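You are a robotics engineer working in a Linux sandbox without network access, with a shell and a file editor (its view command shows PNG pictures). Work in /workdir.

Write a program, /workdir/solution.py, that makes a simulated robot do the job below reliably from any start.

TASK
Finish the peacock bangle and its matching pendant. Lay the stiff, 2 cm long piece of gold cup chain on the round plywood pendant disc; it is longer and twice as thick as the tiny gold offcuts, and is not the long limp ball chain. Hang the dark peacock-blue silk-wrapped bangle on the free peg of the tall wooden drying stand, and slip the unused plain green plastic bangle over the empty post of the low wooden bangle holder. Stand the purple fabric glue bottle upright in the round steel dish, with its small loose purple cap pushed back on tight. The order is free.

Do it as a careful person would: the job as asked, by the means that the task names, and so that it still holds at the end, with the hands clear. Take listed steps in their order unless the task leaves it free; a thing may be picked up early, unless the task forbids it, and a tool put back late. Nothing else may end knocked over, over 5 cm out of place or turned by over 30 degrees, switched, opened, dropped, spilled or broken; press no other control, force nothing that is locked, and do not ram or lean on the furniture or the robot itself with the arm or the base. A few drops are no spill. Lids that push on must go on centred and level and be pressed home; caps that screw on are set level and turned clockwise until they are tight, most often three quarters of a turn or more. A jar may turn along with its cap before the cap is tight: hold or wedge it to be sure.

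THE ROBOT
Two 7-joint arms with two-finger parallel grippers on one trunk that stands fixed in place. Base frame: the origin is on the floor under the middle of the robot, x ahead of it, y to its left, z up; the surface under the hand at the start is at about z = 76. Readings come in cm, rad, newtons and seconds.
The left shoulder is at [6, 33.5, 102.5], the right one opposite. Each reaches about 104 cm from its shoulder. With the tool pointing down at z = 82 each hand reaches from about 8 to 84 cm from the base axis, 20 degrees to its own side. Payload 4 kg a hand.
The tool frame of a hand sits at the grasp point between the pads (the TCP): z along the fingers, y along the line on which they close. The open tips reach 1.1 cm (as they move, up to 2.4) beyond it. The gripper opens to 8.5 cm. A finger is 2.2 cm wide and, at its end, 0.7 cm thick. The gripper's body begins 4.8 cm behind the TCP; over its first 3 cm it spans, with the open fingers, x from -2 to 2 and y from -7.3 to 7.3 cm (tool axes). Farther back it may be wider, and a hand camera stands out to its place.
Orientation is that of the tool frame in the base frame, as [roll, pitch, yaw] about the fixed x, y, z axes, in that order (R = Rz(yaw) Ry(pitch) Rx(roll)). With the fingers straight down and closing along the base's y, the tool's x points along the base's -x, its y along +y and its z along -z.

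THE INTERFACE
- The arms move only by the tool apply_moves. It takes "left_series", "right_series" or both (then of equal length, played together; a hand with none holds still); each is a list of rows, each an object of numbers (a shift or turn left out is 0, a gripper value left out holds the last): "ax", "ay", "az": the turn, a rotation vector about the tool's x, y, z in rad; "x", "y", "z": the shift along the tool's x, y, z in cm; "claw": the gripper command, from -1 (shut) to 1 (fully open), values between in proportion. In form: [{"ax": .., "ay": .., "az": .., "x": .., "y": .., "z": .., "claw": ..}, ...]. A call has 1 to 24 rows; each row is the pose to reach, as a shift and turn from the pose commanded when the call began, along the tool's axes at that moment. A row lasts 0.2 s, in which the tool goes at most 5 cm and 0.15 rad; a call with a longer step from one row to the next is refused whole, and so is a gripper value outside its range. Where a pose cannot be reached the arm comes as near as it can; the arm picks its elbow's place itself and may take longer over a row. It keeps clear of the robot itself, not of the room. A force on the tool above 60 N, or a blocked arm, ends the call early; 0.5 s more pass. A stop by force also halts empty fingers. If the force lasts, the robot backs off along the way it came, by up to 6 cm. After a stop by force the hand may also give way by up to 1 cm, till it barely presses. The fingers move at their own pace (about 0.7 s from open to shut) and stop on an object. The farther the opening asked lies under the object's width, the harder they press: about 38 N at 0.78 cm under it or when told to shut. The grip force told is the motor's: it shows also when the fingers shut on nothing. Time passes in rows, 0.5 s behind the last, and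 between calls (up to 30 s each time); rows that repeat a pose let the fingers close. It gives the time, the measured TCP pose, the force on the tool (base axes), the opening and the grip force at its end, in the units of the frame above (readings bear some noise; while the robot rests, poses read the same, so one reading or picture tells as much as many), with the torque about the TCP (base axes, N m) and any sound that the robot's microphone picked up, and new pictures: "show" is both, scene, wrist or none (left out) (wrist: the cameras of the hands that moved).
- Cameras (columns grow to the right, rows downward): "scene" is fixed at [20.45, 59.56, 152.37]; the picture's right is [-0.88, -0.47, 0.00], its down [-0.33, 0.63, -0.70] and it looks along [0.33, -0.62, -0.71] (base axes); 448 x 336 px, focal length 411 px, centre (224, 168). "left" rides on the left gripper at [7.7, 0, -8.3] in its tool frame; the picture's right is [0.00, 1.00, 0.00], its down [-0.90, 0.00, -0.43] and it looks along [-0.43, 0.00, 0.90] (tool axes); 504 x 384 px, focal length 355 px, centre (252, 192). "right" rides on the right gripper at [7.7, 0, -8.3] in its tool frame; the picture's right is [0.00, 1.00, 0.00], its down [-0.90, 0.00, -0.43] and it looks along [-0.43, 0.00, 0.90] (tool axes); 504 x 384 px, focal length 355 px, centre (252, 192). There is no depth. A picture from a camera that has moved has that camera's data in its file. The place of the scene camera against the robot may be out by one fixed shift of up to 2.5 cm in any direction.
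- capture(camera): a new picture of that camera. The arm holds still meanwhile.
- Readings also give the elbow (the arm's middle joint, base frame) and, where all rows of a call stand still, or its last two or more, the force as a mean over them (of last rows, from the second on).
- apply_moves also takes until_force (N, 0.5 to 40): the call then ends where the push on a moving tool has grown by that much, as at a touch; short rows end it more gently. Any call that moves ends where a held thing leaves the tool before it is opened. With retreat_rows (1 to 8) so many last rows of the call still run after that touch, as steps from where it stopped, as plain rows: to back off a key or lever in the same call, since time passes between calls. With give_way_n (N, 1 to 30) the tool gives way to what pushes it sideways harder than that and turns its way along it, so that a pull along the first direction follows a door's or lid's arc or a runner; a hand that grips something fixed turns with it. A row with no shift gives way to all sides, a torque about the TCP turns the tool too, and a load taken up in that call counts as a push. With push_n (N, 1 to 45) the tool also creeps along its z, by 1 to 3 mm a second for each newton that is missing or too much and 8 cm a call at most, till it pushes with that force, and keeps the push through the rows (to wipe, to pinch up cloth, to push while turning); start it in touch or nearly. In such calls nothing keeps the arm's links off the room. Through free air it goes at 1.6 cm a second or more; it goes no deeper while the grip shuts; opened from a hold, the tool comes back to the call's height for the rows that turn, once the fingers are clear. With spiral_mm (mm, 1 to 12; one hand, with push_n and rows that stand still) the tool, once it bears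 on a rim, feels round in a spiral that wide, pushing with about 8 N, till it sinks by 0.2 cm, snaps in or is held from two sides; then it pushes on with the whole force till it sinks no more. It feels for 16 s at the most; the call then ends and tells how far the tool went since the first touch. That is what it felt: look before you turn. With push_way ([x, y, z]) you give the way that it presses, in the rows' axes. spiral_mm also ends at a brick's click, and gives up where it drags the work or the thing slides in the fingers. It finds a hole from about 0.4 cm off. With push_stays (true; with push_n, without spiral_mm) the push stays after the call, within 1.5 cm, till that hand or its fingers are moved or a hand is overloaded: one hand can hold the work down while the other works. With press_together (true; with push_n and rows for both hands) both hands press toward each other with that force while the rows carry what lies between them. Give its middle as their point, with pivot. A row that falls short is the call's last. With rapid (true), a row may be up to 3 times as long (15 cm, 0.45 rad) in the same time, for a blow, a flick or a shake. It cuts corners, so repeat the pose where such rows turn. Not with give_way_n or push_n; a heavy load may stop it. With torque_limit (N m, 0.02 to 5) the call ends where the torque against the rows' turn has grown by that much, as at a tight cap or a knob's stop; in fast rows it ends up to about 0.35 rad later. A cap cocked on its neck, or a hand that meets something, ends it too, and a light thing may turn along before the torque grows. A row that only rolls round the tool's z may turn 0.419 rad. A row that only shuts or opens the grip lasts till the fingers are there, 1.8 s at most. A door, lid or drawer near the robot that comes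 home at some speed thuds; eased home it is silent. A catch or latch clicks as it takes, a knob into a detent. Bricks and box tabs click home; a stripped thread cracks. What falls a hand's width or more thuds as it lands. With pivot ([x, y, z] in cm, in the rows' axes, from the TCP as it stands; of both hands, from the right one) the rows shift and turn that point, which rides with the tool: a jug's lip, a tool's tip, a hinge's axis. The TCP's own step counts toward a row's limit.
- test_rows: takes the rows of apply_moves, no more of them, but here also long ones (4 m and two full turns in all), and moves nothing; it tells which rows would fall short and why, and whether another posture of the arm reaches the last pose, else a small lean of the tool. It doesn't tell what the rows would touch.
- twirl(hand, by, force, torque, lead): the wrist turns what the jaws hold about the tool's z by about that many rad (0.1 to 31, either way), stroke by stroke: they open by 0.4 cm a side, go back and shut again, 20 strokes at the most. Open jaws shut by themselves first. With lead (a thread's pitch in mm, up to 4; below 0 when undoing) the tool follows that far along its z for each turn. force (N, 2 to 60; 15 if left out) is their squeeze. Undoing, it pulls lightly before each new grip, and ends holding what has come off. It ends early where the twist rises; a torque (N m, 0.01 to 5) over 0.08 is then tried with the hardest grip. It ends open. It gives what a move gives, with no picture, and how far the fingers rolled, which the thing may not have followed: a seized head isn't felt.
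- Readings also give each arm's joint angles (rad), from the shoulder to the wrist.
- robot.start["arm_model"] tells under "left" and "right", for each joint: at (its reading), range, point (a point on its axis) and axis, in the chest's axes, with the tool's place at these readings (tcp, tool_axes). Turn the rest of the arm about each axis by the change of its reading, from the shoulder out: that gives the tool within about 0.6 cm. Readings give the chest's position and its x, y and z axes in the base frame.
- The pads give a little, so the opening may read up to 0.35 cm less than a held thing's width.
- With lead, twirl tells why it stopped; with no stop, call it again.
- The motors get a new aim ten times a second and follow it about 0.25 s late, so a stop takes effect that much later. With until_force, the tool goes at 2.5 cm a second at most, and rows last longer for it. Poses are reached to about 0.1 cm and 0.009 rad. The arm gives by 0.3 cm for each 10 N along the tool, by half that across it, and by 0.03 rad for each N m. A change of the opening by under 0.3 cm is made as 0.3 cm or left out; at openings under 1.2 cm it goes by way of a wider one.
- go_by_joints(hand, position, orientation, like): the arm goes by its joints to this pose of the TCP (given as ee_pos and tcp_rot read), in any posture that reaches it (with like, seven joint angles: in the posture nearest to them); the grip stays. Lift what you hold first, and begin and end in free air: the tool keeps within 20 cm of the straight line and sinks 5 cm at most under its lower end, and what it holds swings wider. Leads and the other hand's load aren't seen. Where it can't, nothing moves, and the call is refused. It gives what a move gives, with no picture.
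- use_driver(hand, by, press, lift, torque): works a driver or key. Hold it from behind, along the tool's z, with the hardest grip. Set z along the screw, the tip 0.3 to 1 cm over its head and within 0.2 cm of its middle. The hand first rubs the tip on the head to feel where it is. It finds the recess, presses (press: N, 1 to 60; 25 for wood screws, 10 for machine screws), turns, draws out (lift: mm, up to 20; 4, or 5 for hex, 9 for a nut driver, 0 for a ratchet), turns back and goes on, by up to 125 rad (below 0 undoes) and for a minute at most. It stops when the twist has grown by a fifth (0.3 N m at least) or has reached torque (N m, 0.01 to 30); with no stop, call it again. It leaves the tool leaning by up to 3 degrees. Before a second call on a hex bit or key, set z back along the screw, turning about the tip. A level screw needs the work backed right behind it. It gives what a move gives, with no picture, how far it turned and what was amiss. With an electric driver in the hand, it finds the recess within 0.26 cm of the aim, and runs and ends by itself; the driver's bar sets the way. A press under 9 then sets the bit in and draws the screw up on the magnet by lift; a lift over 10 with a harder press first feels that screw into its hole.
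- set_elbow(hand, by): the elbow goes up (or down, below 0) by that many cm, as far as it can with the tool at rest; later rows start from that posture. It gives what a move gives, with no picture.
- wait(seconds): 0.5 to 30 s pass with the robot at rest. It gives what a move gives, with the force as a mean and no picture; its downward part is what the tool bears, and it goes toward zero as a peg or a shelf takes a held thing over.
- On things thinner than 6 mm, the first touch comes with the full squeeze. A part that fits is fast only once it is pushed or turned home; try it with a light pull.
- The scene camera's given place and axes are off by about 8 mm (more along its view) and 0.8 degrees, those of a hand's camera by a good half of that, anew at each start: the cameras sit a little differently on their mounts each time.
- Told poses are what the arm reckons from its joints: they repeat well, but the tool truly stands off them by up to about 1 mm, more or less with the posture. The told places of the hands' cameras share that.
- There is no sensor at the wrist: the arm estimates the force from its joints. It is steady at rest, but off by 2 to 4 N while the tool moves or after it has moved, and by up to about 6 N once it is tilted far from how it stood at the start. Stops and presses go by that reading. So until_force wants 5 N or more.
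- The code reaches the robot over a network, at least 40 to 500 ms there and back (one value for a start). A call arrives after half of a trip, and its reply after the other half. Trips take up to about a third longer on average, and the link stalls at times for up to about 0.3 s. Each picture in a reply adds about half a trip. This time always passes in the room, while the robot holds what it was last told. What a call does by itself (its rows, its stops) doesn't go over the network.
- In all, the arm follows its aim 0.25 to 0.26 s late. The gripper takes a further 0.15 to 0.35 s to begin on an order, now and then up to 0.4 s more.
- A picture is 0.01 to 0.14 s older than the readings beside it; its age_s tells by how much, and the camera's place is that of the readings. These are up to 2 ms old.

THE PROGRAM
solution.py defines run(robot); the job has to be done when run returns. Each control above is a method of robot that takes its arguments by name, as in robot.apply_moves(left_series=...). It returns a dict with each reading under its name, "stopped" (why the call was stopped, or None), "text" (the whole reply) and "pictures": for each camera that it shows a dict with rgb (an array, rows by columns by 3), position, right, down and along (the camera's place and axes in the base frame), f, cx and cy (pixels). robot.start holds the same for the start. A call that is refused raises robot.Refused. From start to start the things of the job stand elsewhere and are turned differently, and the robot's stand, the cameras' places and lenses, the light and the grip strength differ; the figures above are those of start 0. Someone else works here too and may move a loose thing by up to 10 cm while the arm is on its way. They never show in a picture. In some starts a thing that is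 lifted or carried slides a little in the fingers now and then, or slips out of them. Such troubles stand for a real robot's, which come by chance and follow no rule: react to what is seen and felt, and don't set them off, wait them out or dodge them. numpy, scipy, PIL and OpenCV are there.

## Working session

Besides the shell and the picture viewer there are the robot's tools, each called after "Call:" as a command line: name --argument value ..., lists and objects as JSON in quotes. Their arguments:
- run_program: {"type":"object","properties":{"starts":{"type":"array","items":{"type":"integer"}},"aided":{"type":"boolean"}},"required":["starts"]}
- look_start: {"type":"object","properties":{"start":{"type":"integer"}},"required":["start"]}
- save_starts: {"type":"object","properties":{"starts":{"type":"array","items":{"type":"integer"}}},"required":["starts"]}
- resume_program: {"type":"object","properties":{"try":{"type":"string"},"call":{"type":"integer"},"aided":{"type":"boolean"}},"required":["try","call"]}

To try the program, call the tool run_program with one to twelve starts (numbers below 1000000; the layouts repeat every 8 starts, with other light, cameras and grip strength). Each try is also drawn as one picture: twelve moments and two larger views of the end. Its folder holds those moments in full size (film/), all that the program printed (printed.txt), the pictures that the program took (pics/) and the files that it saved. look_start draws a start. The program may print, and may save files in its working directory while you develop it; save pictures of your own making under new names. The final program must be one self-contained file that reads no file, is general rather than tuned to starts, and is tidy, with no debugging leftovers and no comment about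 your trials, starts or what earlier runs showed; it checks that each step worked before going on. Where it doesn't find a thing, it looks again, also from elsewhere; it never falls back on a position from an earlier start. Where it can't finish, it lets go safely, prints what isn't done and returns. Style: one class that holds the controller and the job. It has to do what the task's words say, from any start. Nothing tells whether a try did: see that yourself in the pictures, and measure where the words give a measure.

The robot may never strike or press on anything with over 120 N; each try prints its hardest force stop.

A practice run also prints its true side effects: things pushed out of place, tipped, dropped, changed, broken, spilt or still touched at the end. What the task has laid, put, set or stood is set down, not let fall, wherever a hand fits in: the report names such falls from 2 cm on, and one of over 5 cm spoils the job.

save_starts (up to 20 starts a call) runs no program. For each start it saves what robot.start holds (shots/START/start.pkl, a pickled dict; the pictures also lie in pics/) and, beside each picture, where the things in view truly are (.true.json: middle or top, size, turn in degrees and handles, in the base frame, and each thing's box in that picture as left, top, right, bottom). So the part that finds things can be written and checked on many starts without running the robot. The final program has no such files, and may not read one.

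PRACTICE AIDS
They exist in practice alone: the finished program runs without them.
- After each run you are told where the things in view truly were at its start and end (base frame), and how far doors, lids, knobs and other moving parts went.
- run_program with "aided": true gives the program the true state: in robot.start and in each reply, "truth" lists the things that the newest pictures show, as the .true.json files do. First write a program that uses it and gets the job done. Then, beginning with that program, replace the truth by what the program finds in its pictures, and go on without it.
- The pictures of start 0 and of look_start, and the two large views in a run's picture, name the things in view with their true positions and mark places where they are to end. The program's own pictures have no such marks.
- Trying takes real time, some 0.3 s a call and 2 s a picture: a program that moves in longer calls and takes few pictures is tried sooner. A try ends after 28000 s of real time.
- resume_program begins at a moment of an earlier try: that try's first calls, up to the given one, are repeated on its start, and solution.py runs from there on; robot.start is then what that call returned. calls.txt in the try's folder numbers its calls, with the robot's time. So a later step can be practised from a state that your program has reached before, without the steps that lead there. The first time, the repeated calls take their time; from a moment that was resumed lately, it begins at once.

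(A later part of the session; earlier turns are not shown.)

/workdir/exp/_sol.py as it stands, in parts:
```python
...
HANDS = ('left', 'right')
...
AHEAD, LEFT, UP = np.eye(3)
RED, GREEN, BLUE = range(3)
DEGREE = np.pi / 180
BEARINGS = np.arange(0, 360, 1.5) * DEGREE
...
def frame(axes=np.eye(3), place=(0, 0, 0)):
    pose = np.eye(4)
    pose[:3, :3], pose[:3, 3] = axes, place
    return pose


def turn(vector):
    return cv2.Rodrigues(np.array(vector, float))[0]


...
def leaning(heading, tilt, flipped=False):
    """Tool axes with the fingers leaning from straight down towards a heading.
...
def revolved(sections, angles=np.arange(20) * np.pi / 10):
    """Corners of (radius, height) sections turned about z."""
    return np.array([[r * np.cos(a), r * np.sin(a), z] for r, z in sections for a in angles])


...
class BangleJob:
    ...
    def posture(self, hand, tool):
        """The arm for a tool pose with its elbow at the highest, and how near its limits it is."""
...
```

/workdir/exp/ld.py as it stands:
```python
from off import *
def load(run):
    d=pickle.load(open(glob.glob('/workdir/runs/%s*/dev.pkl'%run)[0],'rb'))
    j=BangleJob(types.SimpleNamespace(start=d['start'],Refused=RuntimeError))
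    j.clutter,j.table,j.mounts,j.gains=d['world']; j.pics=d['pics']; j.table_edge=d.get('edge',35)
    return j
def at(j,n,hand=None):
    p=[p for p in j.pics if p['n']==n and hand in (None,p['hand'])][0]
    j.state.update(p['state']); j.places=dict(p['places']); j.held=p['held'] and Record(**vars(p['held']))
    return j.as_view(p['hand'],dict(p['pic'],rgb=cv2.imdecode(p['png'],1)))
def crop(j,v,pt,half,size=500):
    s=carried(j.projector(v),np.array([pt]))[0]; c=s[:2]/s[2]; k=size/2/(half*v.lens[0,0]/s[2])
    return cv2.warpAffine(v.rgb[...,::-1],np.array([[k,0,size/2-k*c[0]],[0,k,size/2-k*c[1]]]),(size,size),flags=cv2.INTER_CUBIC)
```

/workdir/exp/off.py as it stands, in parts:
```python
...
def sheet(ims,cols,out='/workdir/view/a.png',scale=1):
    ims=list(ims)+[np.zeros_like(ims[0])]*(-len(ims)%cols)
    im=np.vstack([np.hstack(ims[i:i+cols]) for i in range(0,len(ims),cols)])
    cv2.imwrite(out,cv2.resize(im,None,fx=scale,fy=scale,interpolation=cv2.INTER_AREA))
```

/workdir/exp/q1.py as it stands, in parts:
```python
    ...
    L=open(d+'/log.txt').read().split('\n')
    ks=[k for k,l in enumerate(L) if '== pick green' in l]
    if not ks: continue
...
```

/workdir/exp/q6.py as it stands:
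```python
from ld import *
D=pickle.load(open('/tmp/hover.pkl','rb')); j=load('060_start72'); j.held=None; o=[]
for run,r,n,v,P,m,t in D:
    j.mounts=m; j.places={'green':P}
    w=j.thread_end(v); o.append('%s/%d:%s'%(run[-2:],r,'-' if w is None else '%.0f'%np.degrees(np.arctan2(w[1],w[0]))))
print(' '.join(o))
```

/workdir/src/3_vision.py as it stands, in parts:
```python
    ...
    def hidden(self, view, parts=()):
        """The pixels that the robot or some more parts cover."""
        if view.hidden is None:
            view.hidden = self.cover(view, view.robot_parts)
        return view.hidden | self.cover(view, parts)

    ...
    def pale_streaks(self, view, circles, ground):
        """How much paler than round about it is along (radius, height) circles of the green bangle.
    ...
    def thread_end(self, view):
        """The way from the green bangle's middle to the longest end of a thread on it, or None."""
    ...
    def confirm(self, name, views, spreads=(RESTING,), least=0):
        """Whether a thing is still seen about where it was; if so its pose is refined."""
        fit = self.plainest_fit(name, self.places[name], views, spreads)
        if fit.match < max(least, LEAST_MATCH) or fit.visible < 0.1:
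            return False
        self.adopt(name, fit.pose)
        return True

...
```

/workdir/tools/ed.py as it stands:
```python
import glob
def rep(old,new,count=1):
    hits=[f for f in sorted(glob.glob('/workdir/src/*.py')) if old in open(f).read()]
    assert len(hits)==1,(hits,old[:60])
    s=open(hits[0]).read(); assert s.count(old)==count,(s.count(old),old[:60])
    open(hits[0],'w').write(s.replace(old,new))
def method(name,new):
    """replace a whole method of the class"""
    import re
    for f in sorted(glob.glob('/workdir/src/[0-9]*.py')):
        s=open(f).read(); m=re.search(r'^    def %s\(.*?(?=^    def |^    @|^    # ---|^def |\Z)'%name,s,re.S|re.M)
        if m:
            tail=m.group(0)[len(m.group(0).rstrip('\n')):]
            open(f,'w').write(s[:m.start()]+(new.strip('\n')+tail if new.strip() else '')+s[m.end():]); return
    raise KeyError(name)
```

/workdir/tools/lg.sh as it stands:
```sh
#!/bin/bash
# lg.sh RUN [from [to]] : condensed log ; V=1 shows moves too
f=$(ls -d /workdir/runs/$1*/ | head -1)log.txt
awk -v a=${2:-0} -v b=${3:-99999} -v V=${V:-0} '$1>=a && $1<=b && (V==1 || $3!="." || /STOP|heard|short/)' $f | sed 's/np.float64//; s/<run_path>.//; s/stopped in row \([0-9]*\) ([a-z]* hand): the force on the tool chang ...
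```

Call:
run_program --starts '[78,79,80,81,82,83,84,85]'

```text
start 78: the program ran to its end; ended at 652 s after 334 calls; force stops 0; side effects: none; picture: runs/066_start78/film.png
truly, at the start (base frame, cm): gold cup chain middle [48.1, -6.2, 76.2], turned -139.0 degrees; plywood pendant disc middle [53.5, 7.3, 76.1], turned -8.0 degrees; peacock silk bangle middle [80.1, 9.2, 76.6], turned -90.0 degrees; drying peg top [55.0, -35.5, 92.7], turned -90.0 degrees; plastic bangle middle [78.5, -10.4, 76.6], turned -90.0 degrees; front bangle post top [52.4, 26.0, 77.4], turned -90.0 degrees; fabric glue bottle middle [73.2, -4.7, 77.9], turned 94.0 degrees; steel dish middle [92.3, -22.5, 77.6], turned -47.0 degrees; beaded silk bangle middle [53.2, -24.5, 89.7], turned -90.0 degrees; beaded silk bangle middle [55.6, -24.5, 89.7], turned -90.0 degrees; beaded silk bangle middle [58.0, -24.5, 89.7], turned -90.0 degrees; drying stand middle [56.0, -30.0, 84.7], turned -90.0 degrees; plastic bangle middle [61.5, 26.1, 82.9], turned -18.0 degrees; plastic bangle middle [61.7, 25.8, 81.7], turned -36.0 degrees; glue cap middle [57.0, -4.0, 77.5], turned -90.0 degrees; plastic bangle middle [61.6, 26.0, 80.5], turned -54.0 degrees
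truly, at the end (base frame, cm): plywood pendant disc middle [53.4, 7.4, 76.1], turned -8.0 degrees; peacock silk bangle middle [54.7, -35.5, 89.7], turned -91.0 degrees; drying peg top [55.0, -35.5, 92.7], turned -90.0 degrees; plastic bangle middle [52.2, 25.8, 78.0], turned -59.0 degrees; front bangle post top [52.4, 25.8, 77.4], turned -89.0 degrees; fabric glue bottle middle [92.1, -22.1, 84.0], turned -150.0 degrees; steel dish middle [92.3, -22.5, 77.6], turned -47.0 degrees; beaded silk bangle middle [53.2, -24.5, 89.7], turned -90.0 degrees; beaded silk bangle middle [55.6, -24.5, 89.7], turned -90.0 degrees; beaded silk bangle middle [58.0, -24.5, 89.7], turned -90.0 degrees; drying stand middle [56.0, -30.0, 84.7], turned -90.0 degrees
truly, parts that move: tweezer leg turns from 0 (shut) to 5 (open) degrees: -0 at the start, -0 to -0 on the way, -0 at the end; glue gun trigger turns from 0 (shut) to 22 (open) degrees: -0 at the start, -0 to -0 on the way, -0 at the end
The job is done.

start 79: the program ran to its end; ended at 670 s after 356 calls; force stops 0; side effects: none; picture: runs/066_start79/film.png
truly, at the start (base frame, cm): gold cup chain middle [40.8, 18.7, 76.2], turned -19.0 degrees; plywood pendant disc middle [32.8, 7.4, 76.1], turned 166.0 degrees; peacock silk bangle middle [70.1, 14.2, 76.6], turned -90.0 degrees; drying peg top [45.0, -30.5, 92.7], turned -90.0 degrees; plastic bangle middle [68.6, -5.4, 76.6], turned -90.0 degrees; front bangle post top [42.4, 31.0, 77.4], turned -90.0 degrees; fabric glue bottle middle [63.2, 0.3, 77.9], turned 94.0 degrees; steel dish middle [85.5, -13.6, 77.6], turned -102.0 degrees; beaded silk bangle middle [43.2, -19.5, 89.7], turned -90.0 degrees; beaded silk bangle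 middle [45.6, -19.5, 89.7], turned -90.0 degrees; beaded silk bangle middle [48.0, -19.5, 89.7], turned -90.0 degrees; drying stand middle [46.0, -25.0, 84.7], turned -90.0 degrees; plastic bangle middle [51.5, 31.1, 82.9], turned -18.0 degrees; plastic bangle middle [51.7, 30.9, 81.7], turned -36.0 degrees; plastic bangle middle [51.6, 31.1, 80.5], turned -54.0 degrees; plastic bangle middle [51.4, 30.8, 79.3], turned -72.0 degrees
truly, at the end (base frame, cm): gold cup chain middle [32.8, 7.4, 76.5], turned -45.0 degrees; plywood pendant disc middle [32.9, 7.5, 76.1], turned 166.0 degrees; peacock silk bangle middle [44.3, -30.5, 89.7], turned -91.0 degrees; drying peg top [45.0, -30.5, 92.7], turned -90.0 degrees; plastic bangle middle [42.1, 31.0, 78.0], turned -59.0 degrees; front bangle post top [42.4, 31.0, 77.4], turned -90.0 degrees; fabric glue bottle middle [85.5, -13.2, 84.0], turned -150.0 degrees; steel dish middle [85.5, -13.6, 77.6], turned -102.0 degrees; glue gun switch middle [68.0, -62.1, 79.1], slid to 0.0 (shut 0.0, open 0.8); glue gun trigger middle [70.0, -58.8, 77.6], turned to -0.0 degrees (shut 0.0, open 22.0); hot glue gun middle [68.9, -57.6, 77.6], turned -90.0 degrees; silicone mat middle [69.0, -59.0, 76.2], turned -90.0 degrees; plastic bangle middle [51.4, 31.0, 82.9], turned -18.0 degrees; glue stick middle [73.0, -65.0, 77.6], slid to 0.0 (shut 0.0, open 5.5); plastic bangle middle [51.6, 30.8, 81.7], turned -36.0 degrees; plastic bangle middle [51.5, 31.0, 80.5], turned -54.0 degrees
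truly, parts that move: tweezer leg turns from 0 (shut) to 5 (open) degrees: -0 at the start, -0 to -0 on the way, -0 at the end; glue gun trigger turns from 0 (shut) to 22 (open) degrees: -0 at the start, -0 to -0 on the way, -0 at the end; gold trim drawer slides from 0 (shut) to 105 (open) mm: 0 at the start, 0 to 0 on the way, 0 at the end; button drawer slides from 0 (shut) to 105 (open) mm: 0 at the start, 0 to 0 on the way, 0 at the end; red stone drawer slides from 0 (shut) to 105 (open) mm: 0 at the start, 0 to 0 on the way, 0 at the end; glue gun switch slides from 0 (shut) to 8 (open) mm: 0 at the start, 0 to 0 on the way, 0 at the end; glue stick slides from 0 (shut) to 55 (open) mm: 0 at the start, 0 to 0 on the way, 0 at the end
green bangle: a thread had to be laid aside first
The job is done.

start 80: the program ran to its end; ended at 887 s after 432 calls; force stops 0; side effects: none; picture: runs/066_start80/film.png
truly, at the start (base frame, cm): gold cup chain middle [38.6, -6.3, 76.2], turned -48.0 degrees; plywood pendant disc middle [38.7, 14.1, 76.1], turned 116.0 degrees; peacock silk bangle middle [75.1, 9.2, 76.6], turned -90.0 degrees; drying peg top [50.0, -35.5, 92.7], turned -90.0 degrees; plastic bangle middle [73.5, -10.4, 76.6], turned -90.0 degrees; front bangle post top [47.4, 26.0, 77.4], turned -90.0 degrees; fabric glue bottle middle [68.2, -4.7, 77.9], turned 94.0 degrees; steel dish middle [91.0, -20.3, 77.6], turned 58.0 degrees; beaded silk bangle middle [48.2, -24.5, 89.7], turned -90.0 degrees; beaded silk bangle middle [50.6, -24.5, 89.7], turned -90.0 degrees; beaded silk bangle middle [53.0, -24.5, 89.7], turned -90.0 degrees; drying stand middle [51.0, -30.0, 84.7], turned -90.0 degrees; plastic bangle middle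 [56.5, 26.1, 82.9], turned -18.0 degrees; tweezer leg middle [67.3, -25.0, 76.4], turned to -0.0 degrees (shut 0.0, open 5.0); tweezers middle [68.5, -24.4, 76.4], turned -2.0 degrees; plastic bangle middle [56.7, 25.8, 81.7], turned -36.0 degrees
truly, at the end (base frame, cm): gold cup chain middle [38.7, 13.9, 76.5], turned -29.0 degrees; plywood pendant disc middle [38.6, 13.9, 76.1], turned 116.0 degrees; peacock silk bangle middle [49.4, -35.5, 89.7], turned -89.0 degrees; drying peg top [50.0, -35.5, 92.7], turned -90.0 degrees; plastic bangle middle [47.1, 26.0, 78.0], turned -59.0 degrees; front bangle post top [47.3, 26.0, 77.4], turned -90.0 degrees; fabric glue bottle middle [90.9, -20.1, 84.0], turned -134.0 degrees; steel dish middle [91.0, -20.3, 77.6], turned 58.0 degrees; beaded silk bangle middle [50.6, -24.5, 89.7], turned -90.0 degrees; beaded silk bangle middle [48.2, -24.5, 89.7], turned -90.0 degrees; beaded silk bangle middle [53.0, -24.5, 89.7], turned -90.0 degrees; glue gun trigger middle [75.0, -63.8, 77.6], turned to -0.0 degrees (shut 0.0, open 22.0); silk strand middle [63.7, 40.1, 76.1]; silicone mat middle [74.0, -64.0, 76.2], turned -90.0 degrees; hot glue gun middle [73.9, -62.6, 77.6], turned -90.0 degrees; blue stone strip middle [67.2, -40.9, 76.5], turned -8.0 degrees
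truly, parts that move: tweezer leg turns from 0 (shut) to 5 (open) degrees: -0 at the start, -0 to -0 on the way, -0 at the end; glue gun trigger turns from 0 (shut) to 22 (open) degrees: -0 at the start, -0 to -0 on the way, -0 at the end; red stone drawer slides from 0 (shut) to 105 (open) mm: 0 at the start, 0 to 0 on the way, 0 at the end
green bangle: a thread had to be laid aside first
green bangle: a thread had to be laid aside first
green bangle: a thread had to be laid aside first
green bangle: a thread had to be laid aside first
green bangle: a thread hangs on it
The job is done.

start 81: the program ran to its end; ended at 963 s after 505 calls; force stops 0; side effects: none; picture: runs/066_start81/film.png
truly, at the start (base frame, cm): gold cup chain middle [68.7, 22.1, 76.2], turned 163.0 degrees; plywood pendant disc middle [45.3, 21.4, 76.1], turned -78.0 degrees; peacock silk bangle middle [75.1, 19.2, 76.6], turned -90.0 degrees; drying peg top [50.0, -25.5, 92.7], turned -90.0 degrees; plastic bangle middle [73.6, -0.4, 76.6], turned -90.0 degrees; front bangle post top [47.4, 36.0, 77.4], turned -90.0 degrees; fabric glue bottle middle [68.2, 5.3, 77.9], turned 94.0 degrees; steel dish middle [87.7, -12.9, 77.6], turned 57.0 degrees; beaded silk bangle middle [48.2, -14.5, 89.7], turned -90.0 degrees; beaded silk bangle middle [50.6, -14.5, 89.7], turned -90.0 degrees; beaded silk bangle middle [53.0, -14.5, 89.7], turned -90.0 degrees; plastic bangle middle [56.5, 36.1, 82.9], turned -18.0 degrees; plastic bangle middle [56.7, 35.9, 81.7], turned -36.0 degrees; drying stand middle [51.0, -20.0, 84.7], turned -90.0 degrees; plastic bangle middle [56.6, 36.1, 80.5], turned -54.0 degrees; plastic bangle middle [56.4, 35.8, 79.3], turned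 -72.0 degrees
truly, at the end (base frame, cm): gold cup chain middle [45.4, 21.4, 76.5], turned 165.0 degrees; plywood pendant disc middle [45.3, 21.4, 76.1], turned -78.0 degrees; peacock silk bangle middle [49.1, -25.5, 89.7], turned 94.0 degrees; drying peg top [50.0, -25.5, 92.7], turned -90.0 degrees; plastic bangle middle [47.3, 35.9, 78.0], turned -58.0 degrees; front bangle post top [47.4, 36.0, 77.4], turned -90.0 degrees; fabric glue bottle middle [87.7, -13.1, 84.0], turned -151.0 degrees; steel dish middle [87.7, -12.9, 77.6], turned 57.0 degrees; plastic bangle middle [56.4, 36.1, 82.9], turned -18.0 degrees; plastic bangle middle [56.6, 35.8, 81.7], turned -36.0 degrees; silk strand middle [63.7, 50.1, 76.1]; plastic bangle middle [56.5, 36.1, 80.5], turned -54.0 degrees; glue gun switch middle [73.0, -57.1, 79.1], slid to 0.0 (shut 0.0, open 0.8); plastic bangle middle [56.4, 35.8, 79.3], turned -72.0 degrees; plastic bangle middle [56.6, 36.0, 78.1], turned -90.0 degrees; bangle holder middle [52.0, 36.0, 80.6], turned -90.0 degrees
truly, parts that move: tweezer leg turns from 0 (shut) to 5 (open) degrees: -0 at the start, -0 to -0 on the way, -0 at the end; red stone drawer slides from 0 (shut) to 105 (open) mm: 0 at the start, 0 to 0 on the way, 0 at the end; gold trim drawer slides from 0 (shut) to 105 (open) mm: 0 at the start, 0 to 0 on the way, 0 at the end; glue gun switch slides from 0 (shut) to 8 (open) mm: 0 at the start, 0 to 0 on the way, 0 at the end; glue gun trigger turns from 0 (shut) to 22 (open) degrees: -0 at the start, -0 to -0 on the way, -0 at the end
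green bangle: a thread hangs on it
green bangle: a thread had to be laid aside first
green bangle: a thread hangs on it
green bangle: a thread had to be laid aside first
green bangle: a thread had to be laid aside first
green bangle: a thread had to be laid aside first
green bangle: a thread hangs on it
The job is done.

start 82: the program ran to its end; ended at 843 s after 420 calls; force stops 0; side effects: none; picture: runs/066_start82/film.png
truly, at the start (base frame, cm): gold cup chain middle [47.8, -2.8, 76.2], turned 99.0 degrees; plywood pendant disc middle [45.4, 12.5, 76.1], turned -112.0 degrees; peacock silk bangle middle [80.1, 14.2, 76.6], turned -90.0 degrees; drying peg top [55.0, -30.5, 92.7], turned -90.0 degrees; plastic bangle middle [78.6, -5.4, 76.6], turned -90.0 degrees; front bangle post top [52.4, 31.0, 77.4], turned -90.0 degrees; fabric glue bottle middle [73.2, 0.3, 77.9], turned 94.0 degrees; steel dish middle [96.0, -11.2, 77.6], turned 163.0 degrees; beaded silk bangle middle [53.2, -19.5, 89.7], turned -90.0 degrees; beaded silk bangle middle [55.6, -19.5, 89.7], turned -90.0 degrees; plastic bangle middle [61.5, 31.1, 82.9], turned -18.0 degrees; beaded silk bangle middle [58.0, -19.5, 89.7], turned -90.0 degrees; plastic bangle middle [61.7, 30.9, 81.7], turned -36.0 degrees; plastic bangle middle [61.6, 31.1, 80.5], turned -54.0 degrees; plastic bangle middle [61.4, 30.8, 79.3], turned -72.0 degrees; bangle holder middle [57.0, 31.0, 80.6], turned -90.0 degrees
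truly, at the end (base frame, cm): gold cup chain middle [45.4, 12.6, 76.5], turned 150.0 degrees; plywood pendant disc middle [45.5, 12.6, 76.1], turned -112.0 degrees; peacock silk bangle middle [54.6, -30.8, 89.7], turned 90.0 degrees; plastic bangle middle [52.1, 30.9, 78.0], turned -43.0 degrees; front bangle post top [52.4, 31.0, 77.4], turned -90.0 degrees; plastic bangle middle [61.4, 31.0, 82.9], turned -18.0 degrees; plastic bangle middle [61.6, 30.8, 81.7], turned -36.0 degrees; plastic bangle middle [61.5, 31.0, 80.5], turned -54.0 degrees
truly, parts that move: tweezer leg turns from 0 (shut) to 5 (open) degrees: -0 at the start, -0 to -0 on the way, -0 at the end
glue cap: it has slid in the fingers
green bangle: a thread hangs on it
peacock bangle: it slipped out of the fingers
The job is done.

start 83: the program ran to its end; ended at 875 s after 430 calls; force stops 0; side effects: none; picture: runs/066_start83/film.png
truly, at the start (base frame, cm): gold cup chain middle [36.8, 11.5, 76.2], turned 170.0 degrees; plywood pendant disc middle [47.7, 13.9, 76.1], turned 152.0 degrees; peacock silk bangle middle [75.1, 14.2, 76.6], turned -90.0 degrees; drying peg top [50.0, -30.5, 92.7], turned -90.0 degrees; plastic bangle middle [73.5, -5.4, 76.6], turned -90.0 degrees; front bangle post top [47.4, 31.0, 77.4], turned -90.0 degrees; fabric glue bottle middle [68.2, 0.3, 77.9], turned 94.0 degrees; steel dish middle [91.4, -18.2, 77.6], turned 161.0 degrees; beaded silk bangle middle [50.6, -19.5, 89.7], turned -90.0 degrees; beaded silk bangle middle [48.2, -19.5, 89.7], turned -90.0 degrees; beaded silk bangle middle [53.0, -19.5, 89.7], turned -90.0 degrees; drying stand middle [51.0, -25.0, 84.7], turned -90.0 degrees; plastic bangle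 middle [56.5, 31.1, 82.9], turned -18.0 degrees; plastic bangle middle [56.7, 30.8, 81.7], turned -36.0 degrees; glue cap middle [52.0, 1.0, 77.5], turned -90.0 degrees; plastic bangle middle [56.6, 31.0, 80.5], turned -54.0 degrees
truly, at the end (base frame, cm): gold cup chain middle [47.7, 13.8, 76.5], turned 150.0 degrees; plywood pendant disc middle [47.7, 13.8, 76.1], turned 152.0 degrees; peacock silk bangle middle [49.4, -30.4, 89.7], turned -90.0 degrees; drying peg top [50.0, -30.5, 92.7], turned -90.0 degrees; plastic bangle middle [47.2, 31.0, 78.0], turned -59.0 degrees; front bangle post top [47.4, 31.0, 77.4], turned -90.0 degrees; fabric glue bottle middle [91.7, -18.8, 84.0], turned -135.0 degrees; steel dish middle [91.4, -18.2, 77.6], turned 161.0 degrees; glue gun switch middle [73.0, -62.1, 79.1], slid to 0.0 (shut 0.0, open 0.8); silk strand middle [63.7, 45.0, 76.1]; plastic bangle middle [56.4, 31.0, 82.9], turned -18.0 degrees; plastic bangle middle [56.6, 30.8, 81.7], turned -36.0 degrees; glue gun trigger middle [75.0, -58.8, 77.6], turned to -0.0 degrees (shut 0.0, open 22.0); hot glue gun middle [73.9, -57.6, 77.6], turned -90.0 degrees; silicone mat middle [74.0, -59.0, 76.2], turned -90.0 degrees; plastic bangle middle [56.5, 31.0, 80.5], turned -54.0 degrees
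truly, parts that move: tweezer leg turns from 0 (shut) to 5 (open) degrees: -0 at the start, -0 to -0 on the way, -0 at the end; glue gun trigger turns from 0 (shut) to 22 (open) degrees: -0 at the start, -0 to -0 on the way, -0 at the end; red stone drawer slides from 0 (shut) to 105 (open) mm: 0 at the start, 0 to 0 on the way, 0 at the end; gold trim drawer slides from 0 (shut) to 105 (open) mm: 0 at the start, 0 to 0 on the way, 0 at the end; glue gun switch slides from 0 (shut) to 8 (open) mm: 0 at the start, 0 to 0 on the way, 0 at the end
glue cap: it is not over its place
glue cap: it met something on its way in
green bangle: a thread hangs on it
The job is done.

start 84: the program ran to its end; ended at 787 s after 379 calls; force stops 0; side effects: none; picture: runs/066_start84/film.png
truly, at the start (base frame, cm): gold cup chain middle [66.4, 5.7, 76.2], turned 51.0 degrees; plywood pendant disc middle [42.3, 8.9, 76.1], turned -38.0 degrees; peacock silk bangle middle [70.1, 14.2, 76.6], turned -90.0 degrees; drying peg top [45.0, -30.5, 92.7], turned -90.0 degrees; plastic bangle middle [68.5, -5.4, 76.6], turned -90.0 degrees; front bangle post top [42.4, 31.0, 77.4], turned -90.0 degrees; fabric glue bottle middle [63.2, 0.3, 77.9], turned 94.0 degrees; steel dish middle [81.4, -12.5, 77.6], turned -84.0 degrees; beaded silk bangle middle [48.0, -19.5, 89.7], turned -90.0 degrees; beaded silk bangle middle [45.6, -19.5, 89.7], turned -90.0 degrees; beaded silk bangle middle [43.2, -19.5, 89.7], turned -90.0 degrees; plastic bangle middle [51.5, 31.1, 82.9], turned -18.0 degrees; plastic bangle middle [51.7, 30.8, 81.7], turned -36.0 degrees; plastic bangle middle [51.6, 31.0, 80.5], turned -54.0 degrees; drying stand middle [46.0, -25.0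, 84.7], turned -90.0 degrees; plastic bangle middle [51.4, 30.8, 79.3], turned -72.0 degrees
truly, at the end (base frame, cm): gold cup chain middle [42.2, 8.8, 76.5], turned -30.0 degrees; plywood pendant disc middle [42.2, 8.8, 76.1], turned -37.0 degrees; peacock silk bangle middle [44.2, -30.5, 89.7], turned -91.0 degrees; drying peg top [45.0, -30.5, 92.7], turned -90.0 degrees; plastic bangle middle [42.2, 30.9, 78.0], turned -58.0 degrees; front bangle post top [42.3, 31.0, 77.4], turned -90.0 degrees; fabric glue bottle middle [81.5, -12.5, 84.0], turned -134.0 degrees; steel dish middle [81.4, -12.5, 77.6], turned -84.0 degrees; glue gun switch middle [68.0, -62.1, 79.1], slid to 0.0 (shut 0.0, open 0.8); silk strand middle [58.7, 45.1, 76.1]; glue gun trigger middle [70.0, -58.8, 77.6], turned to -0.0 degrees (shut 0.0, open 22.0); hot glue gun middle [68.9, -57.6, 77.6], turned -90.0 degrees; silicone mat middle [69.0, -59.0, 76.2], turned -90.0 degrees; plastic bangle middle [51.4, 31.1, 82.8], turned -17.0 degrees; glue stick middle [73.0, -65.0, 77.6], slid to 0.0 (shut 0.0, open 5.5); plastic bangle middle [51.6, 30.8, 81.6], turned -36.0 degrees
truly, parts that move: lamp shade turns from -35 (shut) to 35 (open) degrees: -0.3 at the start, -0.3 to -0.3 on the way, -0.3 at the end; tweezer leg turns from 0 (shut) to 5 (open) degrees: -0 at the start, -0 to -0 on the way, -0 at the end; red stone drawer slides from 0 (shut) to 105 (open) mm: 0 at the start, 0 to 0 on the way, 0 at the end; gold trim drawer slides from 0 (shut) to 105 (open) mm: 0 at the start, 0 to 0 on the way, 0 at the end; glue gun trigger turns from 0 (shut) to 22 (open) degrees: -0 at the start, -0 to -0 on the way, -0 at the end; glue gun switch slides from 0 (shut) to 8 (open) mm: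 0 at the start, 0 to 0 on the way, 0 at the end; glue stick slides from 0 (shut) to 55 (open) mm: 0 at the start, 0 to 0 on the way, 0 at the end
green bangle: a thread had to be laid aside first
green bangle: a thread had to be laid aside first
green bangle: a thread had to be laid aside first
The job is done.

start 85: the program ran to its end; ended at 772 s after 402 calls; force stops 0; side effects: thread wisp was pushed out of place; picture: runs/066_start85/film.png
truly, at the start (base frame, cm): plywood pendant disc middle [50.1, 22.2, 76.1], turned -3.0 degrees; peacock silk bangle middle [80.1, 19.2, 76.6], turned -90.0 degrees; drying peg top [55.0, -25.5, 92.7], turned -90.0 degrees; plastic bangle middle [78.6, -0.4, 76.6], turned -90.0 degrees; front bangle post top [52.4, 36.0, 77.4], turned -90.0 degrees; fabric glue bottle middle [73.2, 5.3, 77.9], turned 94.0 degrees; steel dish middle [93.2, -8.5, 77.6], turned -83.0 degrees; beaded silk bangle middle [53.2, -14.5, 89.7], turned -90.0 degrees; beaded silk bangle middle [55.6, -14.5, 89.7], turned -90.0 degrees; beaded silk bangle middle [58.0, -14.5, 89.7], turned -90.0 degrees; plastic bangle middle [61.5, 36.1, 82.9], turned -18.0 degrees; plastic bangle middle [61.7, 35.9, 81.7], turned -36.0 degrees; drying stand middle [56.0, -20.0, 84.7], turned -90.0 degrees; plastic bangle middle [61.6, 36.1, 80.5], turned -54.0 degrees; plastic bangle middle [61.4, 35.8, 79.3], turned -72.0 degrees; bangle holder middle [57.0, 36.0, 80.6], turned -90.0 degrees
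truly, at the end (base frame, cm): gold cup chain middle [50.2, 22.4, 76.5], turned -90.0 degrees; plywood pendant disc middle [50.0, 22.2, 76.1], turned -3.0 degrees; peacock silk bangle middle [54.3, -25.4, 89.7], turned -91.0 degrees; drying peg top [55.0, -25.5, 92.7], turned -90.0 degrees; plastic bangle middle [52.2, 36.0, 78.0], turned -61.0 degrees; front bangle post top [52.4, 36.0, 77.4], turned -90.0 degrees; fabric glue bottle middle [93.1, -8.4, 84.0], turned -104.0 degrees; steel dish middle [93.2, -8.5, 77.6], turned -83.0 degrees; plastic bangle middle [61.4, 36.1, 82.9], turned -18.0 degrees; plastic bangle middle [61.6, 35.8, 81.7], turned -36.0 degrees; plastic bangle middle [61.5, 36.1, 80.5], turned -54.0 degrees; silk strand middle [68.6, 50.1, 76.1]; plastic bangle middle [61.4, 35.9, 79.3], turned -72.0 degrees; bangle holder middle [56.9, 36.0, 80.6], turned -90.0 degrees; plastic bangle middle [61.5, 36.0, 78.1], turned -90.0 degrees
truly, parts that move: tweezer leg turns from 0 (shut) to 5 (open) degrees: -0 at the start, -0 to -0 on the way, -0 at the end; glue gun switch slides from 0 (shut) to 8 (open) mm: 0 at the start, 0 to 0 on the way, 0 at the end
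green bangle: a thread hangs on it
green bangle: a thread hangs on it
green bangle: a thread hangs on it
The job is done.
```

```bash
cd /workdir; for s in 78 79 80 81 82 83 84 85; do echo "-- $s"; V=1 W=110 tools/lg.sh 066_start$s | awk '/PLAN green/{p=1} /== put green/{p=0} p' | grep -E "FIT green|PLAN|SETBACK|until_force" | awk '{printf "%s | ", $0} END{print ""}' | sed 's/ax \[[^]]*\]//g; s/q \[[^]]*\]//g; s/{.until_force.: [0-9]*}//g' | cut -c1-900; done
```

```text
-- 78
220 384 PLAN green ('right', (0.7)) | 233 429 FIT green [78.49 -10.46 76.63]  d [-0.01 -0.04 0.] 0deg m0.94 v1.00 c0.00 | 235 434 . r 13  [78.25 -10.53 78.14] hd15 t35 w8.35 g0.1 F [0 -2 3]   d [-0.05 -0.02 0.] 0deg m0.91 v0.97 c0.01 | 240 439 FIT green slid [78.56 -10.5 79.68]  d [0.1 -0.01 -0.01] 0deg m0.86 v0.94 c0.00 | 240 439 FIT green turned [78.51 -10.52 79.72]  d [0.08 -0. -0.08] 3deg m0.86 v0.93 c0.00 | 
-- 79
225 367 PLAN green ('right', (0.7)) | 237 412 FIT green [68.5 -5.34 76.61]  d [0. 0. 0.] 0deg m0.92 v1.00 c0.00 | 242 423 . r 16  [64.75 -2.56 78.66] hd-52 t0 w2.51 g0.0 F [1 1 0]   d [0. 0. 0.] 0deg m0.92 v1.00 c0.00 | 253 451 . r 13  [68.28 -5.39 78.16] hd30 t35 w8.37 g0.1 F [2 0 0]   d [-0.03 0. 0.] 0deg m0.89 v0.97 c0.01 | 258 456 FIT green slid [68.45 -5.32 79.4]  d [-0.06 -0.04 0.2] 0deg m0.85 v0.97 c0.00 | 258 456 FIT green turned [68.41 -5.38 79.57]  d [-0.01 -0.01 0.03] 6deg m0.83 v0.95 c0.00 | 
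-- 80
230 408 PLAN green ('right', (0.7)) | 245 457 FIT green [73.55 -10.35 76.55]  d [-0.07 -0. 0.] 0deg m0.94 v1.00 c0.00 | 250 471 . r 16  [74.77 -14.92 78.65] hd-25 t0 w2.44 g0.0 F [2 1 0]   d [-0. 0.05 0.] 0deg m0.94 v1.00 c0.00 | 264 506 . r 16  [69.71 -7.54 78.53] hd25 t0 w2.56 g0.1 F [1 0 1]   d [-0.01 -0.05 0.] 0deg m0.94 v1.00 c0.00 | 278 541 . r 16  [74.8 -14.89 78.63] hd-14 t0 w2.52 g0.1 F [1 -2 1]   d [0.01 0.01 0.] 0deg m0.95 v1.00 c0.00 | 292 578 . r 16  [71.85 -5.93 78.57] hd72 t0 w2.52 g0.1 F [0 -1 1]   d [-0.03 -0.02 0.] 0deg m0.93 v1.00 c0.00 | 303 606 . r 12  [73.31 -10.46 78.12] hd30 t35 w8.28 g0.0 F [0 -1 1]   d [-0.02 -0.03 0.] 0deg m0.92 v0.79 c0.01 | 308 612 FIT green slid [73.61 -10.35 79.55]  d [0.07 -0.02 0.1] 0deg m0.82 v0.80 c0.00 | 308 612 FIT green turned [73.57 -10.38 79.77]  d [0.16 -0.01 -0.1] 3deg m0.82 v0.77 c0.00 | 309 616 . r 15  [73.38 -10.55 78.14] hd30
-- 81
227 368 PLAN green ('right', (0.6)) | 241 414 FIT green [73.54 -0.37 76.6]  d [-0.13 0.01 0.] 0deg m0.92 v1.00 c0.00 | 243 419 . r 13  [73.4 -0.49 78.12] hd30 t35 w8.52 g0.0 F [3 -1 1]   d [-0.03 -0.04 0.] 0deg m0.89 v0.93 c0.01 | 248 424 FIT green slid [73.51 -0.41 79.57]  d [0.04 -0.01 0.07] 0deg m0.88 v0.94 c0.00 | 248 424 FIT green turned [73.47 -0.43 79.6]  d [0.03 -0.01 0.02] 4deg m0.88 v0.95 c0.00 | 249 427 . r 14  [73.37 -0.52 78.19] hd30 t35 w6.79 g37.7 F [2 1 3]   d [0. 0. 0.] 0deg m0.97 v1.00 c0.00 | 268 461 PLAN green ('right', (0.6)) | 277 484 FIT green [73.62 -0.33 76.6]  d [-0.1 0.02 0.] 0deg m0.91 v1.00 c0.00 | 282 495 . r 16  [69.33 1.59 78.65] hd-63 t0 w2.52 g0.0 F [1 0 1]   d [-0.05 0.02 0.] 0deg m0.92 v1.00 c0.00 | 293 520 . r 12  [73.39 -0.42 78.24] hd30 t35 w8.36 g0.0 F [2 1 1]   d [0.02 -0.06 0.] 0deg m0.88 v0.96 c0.01 | 298 525 FIT green slid [73.6 -0.36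 79.51]  d
-- 82
240 418 PLAN green ('right', (0.7)) | 249 441 FIT green [78.54 -5.35 76.63]  d [-0.09 0.08 0.] 0deg m0.92 v1.00 c0.00 | 251 446 . r 13  [78.39 -5.43 78.14] hd15 t35 w8.35 g0.1 F [0 0 0]   d [-0.02 -0.03 0.] 0deg m0.87 v0.84 c0.01 | 256 452 FIT green slid [78.47 -5.33 79.48]  d [-0.06 -0.01 0.08] 0deg m0.87 v0.88 c0.00 | 256 452 FIT green turned [78.51 -5.32 79.55]  d [0.01 -0.01 0.05] 1deg m0.87 v0.87 c0.00 | 257 456 . r 14  [78.45 -5.36 78.31] hd15 t35 w6.85 g34.9 F [0 2 0]   d [0. 0. 0.] 0deg m0.94 v1.00 c0.00 | 272 482 PLAN green ('right', (0.7)) | 277 496 FIT green [78.68 -5.3 76.63]  d [-0.01 0. 0.] 0deg m0.92 v1.00 c0.00 | 279 501 . r 12  [78.52 -5.4 78.2] hd15 t35 w8.32 g0.0 F [0 3 1]   d [-0.01 -0. 0.] 0deg m0.88 v0.84 c0.01 | 284 506 FIT green slid [78.67 -5.32 79.54]  d [-0.06 -0. 0.1] 0deg m0.88 v0.87 c0.00 | 284 506 FIT green turned [78.63 -5.33 79.65]  d [-0.03 -0. -0.01] 3d
-- 83
287 525 PLAN green ('right', (0.7)) | 299 571 FIT green [73.4 -5.5 76.47]  d [-0.19 0.01 0.] 0deg m0.93 v1.00 c0.00 | 301 577 . r 13  [73.28 -5.56 78.01] hd15 t35 w8.36 g0.1 F [1 -2 2]   d [-0.09 0.02 0.] 0deg m0.91 v0.84 c0.01 | 306 584 FIT green slid [73.38 -5.47 79.55]  d [0.08 -0.04 0.] 0deg m0.81 v0.90 c0.00 | 306 584 FIT green turned [73.29 -5.52 79.65]  d [0.05 -0.02 -0.13] 5deg m0.79 v0.87 c0.00 | 307 588 . r 15  [73.15 -5.5 78.04] hd15 t35 w6.84 g33.4 F [1 -1 3]   d [0. 0. 0.] 0deg m0.94 v1.00 c0.00 | 321 614 PLAN green ('right', (0.7)) | 326 628 FIT green [73.45 -5.41 76.47]  d [-0.11 -0.01 0.] 0deg m0.93 v1.00 c0.00 | 328 634 . r 12  [73.37 -5.55 77.99] hd30 t35 w8.32 g0.0 F [0 -1 2]   d [-0.07 -0.01 0.] 0deg m0.91 v0.84 c0.01 | 333 640 FIT green slid [73.39 -5.41 79.4]  d [0.02 -0.03 0.07] 0deg m0.86 v0.90 c0.00 | 333 640 FIT green turned [73.32 -5.47 79.55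]  d [0.05 -0.01 -0
-- 84
220 395 PLAN green ('right', (0.7)) | 234 446 FIT green [68.59 -5.39 76.62]  d [-0.02 -0.04 0.] 0deg m0.91 v1.00 c0.00 | 239 459 . r 16  [66.71 -1.11 78.71] hd98 t0 w2.52 g0.1 F [1 -1 0]   d [-0.02 0. 0.] 0deg m0.90 v1.00 c0.00 | 253 494 . r 16  [64.83 -2.52 78.62] hd-80 t0 w2.52 g0.1 F [0 0 0]   d [0.01 0. 0.] 0deg m0.89 v1.00 c0.00 | 267 528 . r 16  [63.98 -4.55 78.65] hd-21 t1 w2.55 g0.0 F [0 -1 1]   d [0.1 -0.09 0.] 0deg m0.92 v1.00 c0.00 | 278 558 . r 12  [68.52 -5.49 78.22] hd30 t27 w8.35 g0.1 F [0 -2 1]   d [-0.03 0.02 0.] 0deg m0.90 v0.96 c0.01 | 283 564 FIT green slid [68.69 -5.48 79.62]  d [0.03 0.02 -0.] 0deg m0.91 v0.92 c0.00 | 283 564 FIT green turned [68.66 -5.49 79.63]  d [0.02 0.01 -0.03] 1deg m0.92 v0.93 c0.00 | 
-- 85
212 361 PLAN green ('right', (0.7)) | 225 409 FIT green [78.57 -0.35 76.42]  d [-0.13 0.01 0.] 0deg m0.95 v1.00 c0.00 | 227 414 . r 12  [78.39 -0.46 78.01] hd30 t35 w8.30 g0.0 F [2 1 1]   d [-0.06 -0.03 0.] 0deg m0.92 v0.94 c0.00 | 232 420 FIT green slid [78.5 -0.36 79.39]  d [0.12 -0.05 0.01] 0deg m0.85 v0.94 c0.00 | 232 420 FIT green turned [78.48 -0.38 79.33]  d [0.06 -0.04 0.05] 1deg m0.84 v0.95 c0.00 | 233 423 . r 14  [78.42 -0.44 78.03] hd30 t35 w6.80 g22.5 F [-1 2 2]   d [0. 0. 0.] 0deg m0.90 v1.00 c0.00 | 246 444 PLAN green ('right', (0.7)) | 251 457 FIT green [78.6 -0.24 76.42]  d [-0.02 -0.01 0.] 0deg m0.94 v1.00 c0.00 | 253 462 . r 12  [78.44 -0.31 78.05] hd29 t35 w8.33 g0.0 F [-3 1 3]   d [-0.09 -0.02 0.] 0deg m0.93 v0.92 c0.00 | 258 468 FIT green slid [78.49 -0.23 79.33]  d [0.01 -0.06 0.07] 0deg m0.87 v0.95 c0.00 | 258 468 FIT green turned [78.49 -0.28 79.45]  d [0.06 -0.02
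```

```bash
cd /workdir/exp; cat > q7.py <<'E'
from ld import *
import re
ims=[]
for run in sys.argv[1:]:
    j=load(run); L=open(glob.glob('/workdir/runs/%s*/log.txt'%run)[0]).read().split('\n')
    ns=[];pick=False
    for l in L:
        if '== pick green' in l: pick=True
        elif pick and 'FIT green' in l: ns.append(int(l.split()[0])); pick=False
    for n in ns[:int(os.environ.get('K',9))]:
        v=at(j,n); j.confirm('green',[v]); w=j.thread_end(v); P=j.places['green']
        top=j.pale_streaks(v,[(3.18,0.55)],GREEN)[0]
        im=crop(j,v,P[:3,3],6,380); im=np.clip(im*1.5,0,255).astype(np.uint8)
        cv2.putText(im,'%s %d %s %.2f'%(run[-2:],n,'-' if w is None else '%.0f'%np.degrees(np.arctan2(w[1],w[0])),top.max()),(5,20),0,0.6,(0,255,255),2); ims.append(im)
sheet(ims,4)
E
K=1 python3 q7.py 066_start{78,79,80,81,82,83,84,85}
```

```text
(no output)
```

View /workdir/view/a.png

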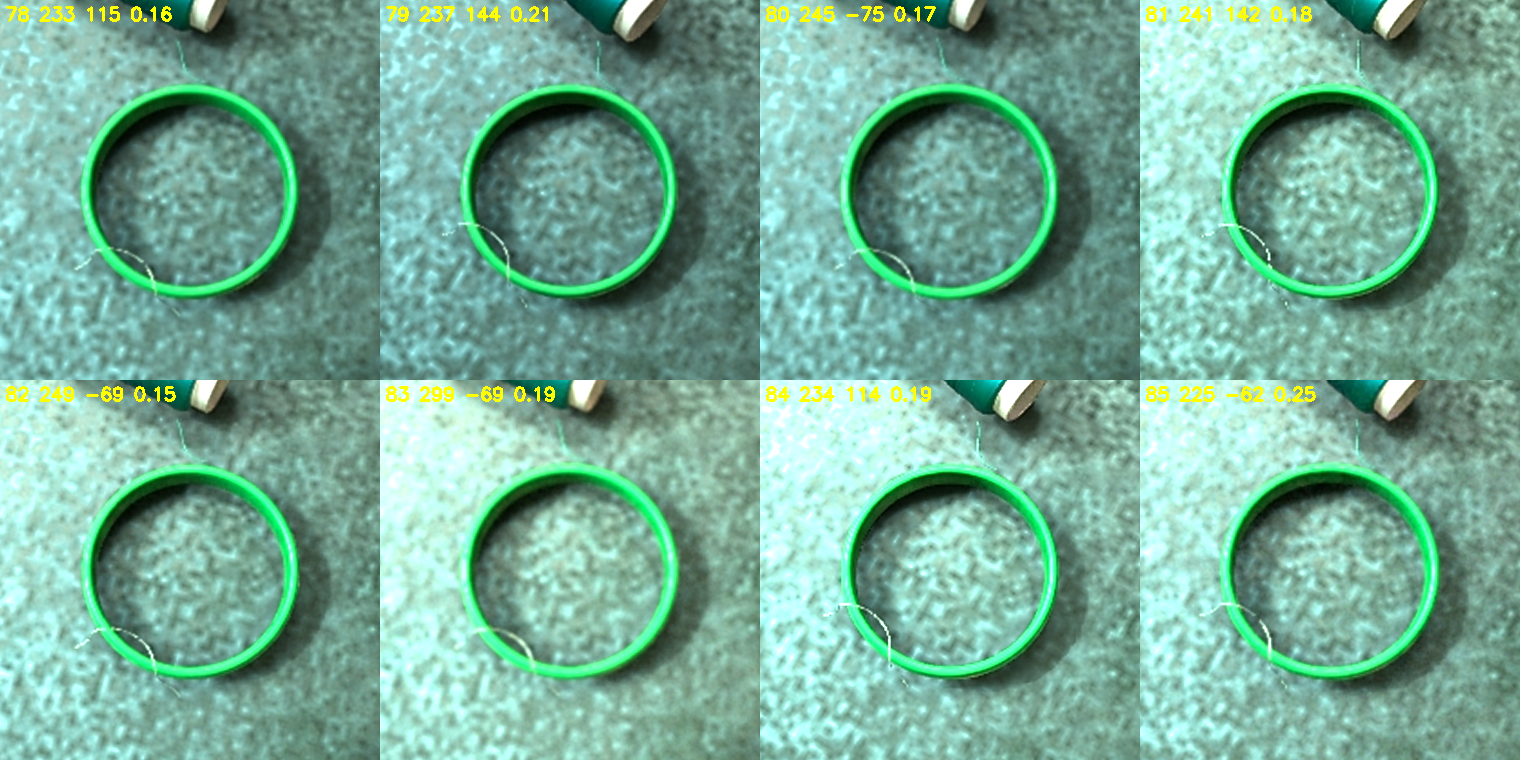

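```bash
cd /workdir/exp; cat > q8.py <<'E'
from ld import *
D=pickle.load(open('/tmp/hover.pkl','rb')); D=[d for d in D if d[0][:3]!='066']
for s in range(78,86):
    run='066_start%d'%s; j=load(run); L=open('/workdir/runs/%s/log.txt'%run).read().split('\n')
    ns=[];pick=False
    for l in L:
        if '== pick green' in l: pick=True
        elif pick and 'FIT green' in l: ns.append(int(l.split()[0])); pick=False
    for r,n in enumerate(ns):
        v=at(j,n); j.confirm('green',[v]); P=j.places['green']; j.hidden(v); v.cues=None
        D.append((run,r,n,v,P,j.mounts,None))
        if r==0:
            out=turn(UP*142*DEGREE)[:,0]; end=P[:3,3]+4.7*out; end[2]=78.6
            print(s,[round(j.posture(h,frame(leaning(-38*DEGREE,0),end)).stretch,1) for h in HANDS],end=' ')
pickle.dump(D,open('/tmp/hover.pkl','wb'))
E
python3 q8.py; cat > q9.py <<'E'
from ld import *
D=pickle.load(open('/tmp/hover.pkl','rb')); j=load('060_start72'); j.held=None
C=[(3.15,0.56),(3.25,0.5),(3.35,0.42)]
def feats(v):
    g=j.pale_streaks(v,C,GREEN); b=j.pale_streaks(v,C,BLUE)
    mx=lambda a,k=5: maximum_filter1d(a,k,mode='wrap')
    return {'g1':j.pale_streaks(v,[(3.18,0.55)],GREEN)[0],'b1':j.pale_streaks(v,[(3.18,0.55)],BLUE)[0],'gmin':mx(g).min(0),'bmin':mx(b).min(0),'gmean':mx(g).mean(0),'bmean':mx(b).mean(0),'gmed':np.median(mx(g),axis=0),'bmed':np.median(mx(b),axis=0)}
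R={}
for run,r,n,v,P,m,t in D:
    j.mounts=m; j.places={'green':P}
    if r or run[-2:] in ('61','77') or run[:3]=='054': continue
    for k,f in feats(v).items():
        R.setdefault(k,[]).append((f[90:101].max(),f[110:121].max(),np.r_[f[:84],f[130:]].max()))
for k,a in R.items():
    a=np.array(a); print(k,len(a),'L',np.percentile(a[:,0],[0,5,50]),'R',np.percentile(a[:,1],[0,5,50]),'else',np.percentile(a[:,2],[50,95,100]),'ratio',np.percentile(a[:,0]/a[:,2],[0,5,50]))
E
python3 q9.py
```

```text
78 [np.float64(80.4), np.float64(74.0)] 79 [np.float64(69.3), np.float64(67.1)] 80 [np.float64(76.2), np.float64(69.6)] 81 [np.float64(70.6), np.float64(73.6)] 82 [np.float64(78.1), np.float64(76.1)] 83 [np.float64(73.6), np.float64(71.3)] 84 [np.float64(69.5), np.float64(67.0)] 85 [np.float64(76.0), np.float64(78.0)] g1 59 L [0.04 0.09 0.18] R [0.   0.08 0.18] else [0.03 0.08 0.1 ] ratio [0.47 1.45 6.11]
b1 59 L [0.07 0.12 0.24] R [0.   0.1  0.22] else [0.04 0.09 0.11] ratio [0.8  1.93 5.88]
gmin 59 L [0.03 0.07 0.17] R [0.   0.03 0.16] else [0.02 0.05 0.08] ratio [0.51 1.8  6.58]
bmin 59 L [0.06 0.12 0.22] R [0.   0.05 0.2 ] else [0.04 0.06 0.09] ratio [1.   2.03 6.5 ]
gmean 59 L [0.08 0.13 0.2 ] R [0.02 0.13 0.19] else [0.05 0.09 0.11] ratio [1.21 1.67 4.32]
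bmean 59 L [0.11 0.17 0.25] R [0.04 0.16 0.25] else [0.06 0.1  0.12] ratio [1.47 1.98 3.9 ]
gmed 59 L [0.09 0.13 0.2 ] R [0.02 0.12 0.19] else [0.04 0.06 0.11] ratio [1.58 1.97 4.92]
bmed 59 L [0.12 0.16 0.25] R [0.03 0.15 0.25] else [0.06 0.1  0.1 ] ratio [1.64 2.1  3.98]
```

```bash
cd /workdir; python3 - <<'E'
import sys; sys.path.insert(0,'tools')
from ed import *
method('thread_end','''
    def thread_end(self, view):
        """The way from the green bangle's middle to the longest end of a thread on it, or None."""
        on_top = self.pale_streaks(view, np.linspace((3.15, 0.56), (3.35, 0.42), 3), BLUE)
        beside = self.pale_streaks(view, np.linspace((3.9, -0.15), (4.3, -0.55), 4), BLUE)
        across = np.median(maximum_filter1d(on_top, 5, mode='wrap'), axis=0)
        length = maximum_filter1d(beside, 13, mode='wrap').sum(axis=0)
        crossed = across > max(0.1, 0.55 * across.max())
        ways = revolved([(1, 0)], BEARINGS) @ self.places['green'][:3, :3].T
        for tried in self.plucked[-1:]:
            length -= ways @ tried > 0.98
        return ways[crossed][(length + 0.1 * across)[crossed].argmax()] if crossed.any() else None
''')
E
cd exp; python3 q6.py
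```

```text
32/0:144 33/0:144 34/0:144 35/0:144 36/0:144 37/0:144 38/0:144 39/0:171 40/0:144 41/0:144 42/1:- 42/2:62 43/0:144 44/0:144 44/1:- 45/0:144 46/0:144 47/0:142 40/0:144 43/0:144 40/0:144 43/0:144 41/0:144 42/0:144 45/0:142 48/0:144 48/1:- 49/0:142 50/0:144 51/0:144 52/0:144 49/0:144 50/0:144 52/0:142 53/0:144 54/0:144 55/0:142 56/0:144 57/0:144 58/0:144 59/0:144 59/1:158 60/0:144 61/0:- 61/1:- 60/0:- 62/0:144 63/1:- 64/0:142 65/0:144 66/0:144 67/1:- 68/0:142 68/1:165 68/2:- 68/3:- 69/0:144 70/0:144 71/0:144 72/0:142 72/1:-142 73/0:144 74/0:142 75/0:142 76/0:144 77/0:44 77/1:-35 78/0:171 79/0:171 79/1:- 80/0:144 80/1:144 80/2:144 80/3:146 80/4:144 80/5:- 81/0:144 81/1:154 81/2:153 81/3:164 81/4:164 81/5:162 81/6:153 81/7:- 82/0:144 82/1:- 83/0:171 83/1:164 84/0:171 84/1:144 84/2:144 84/3:- 85/0:144 85/1:-177 85/2:30 85/3:-
```

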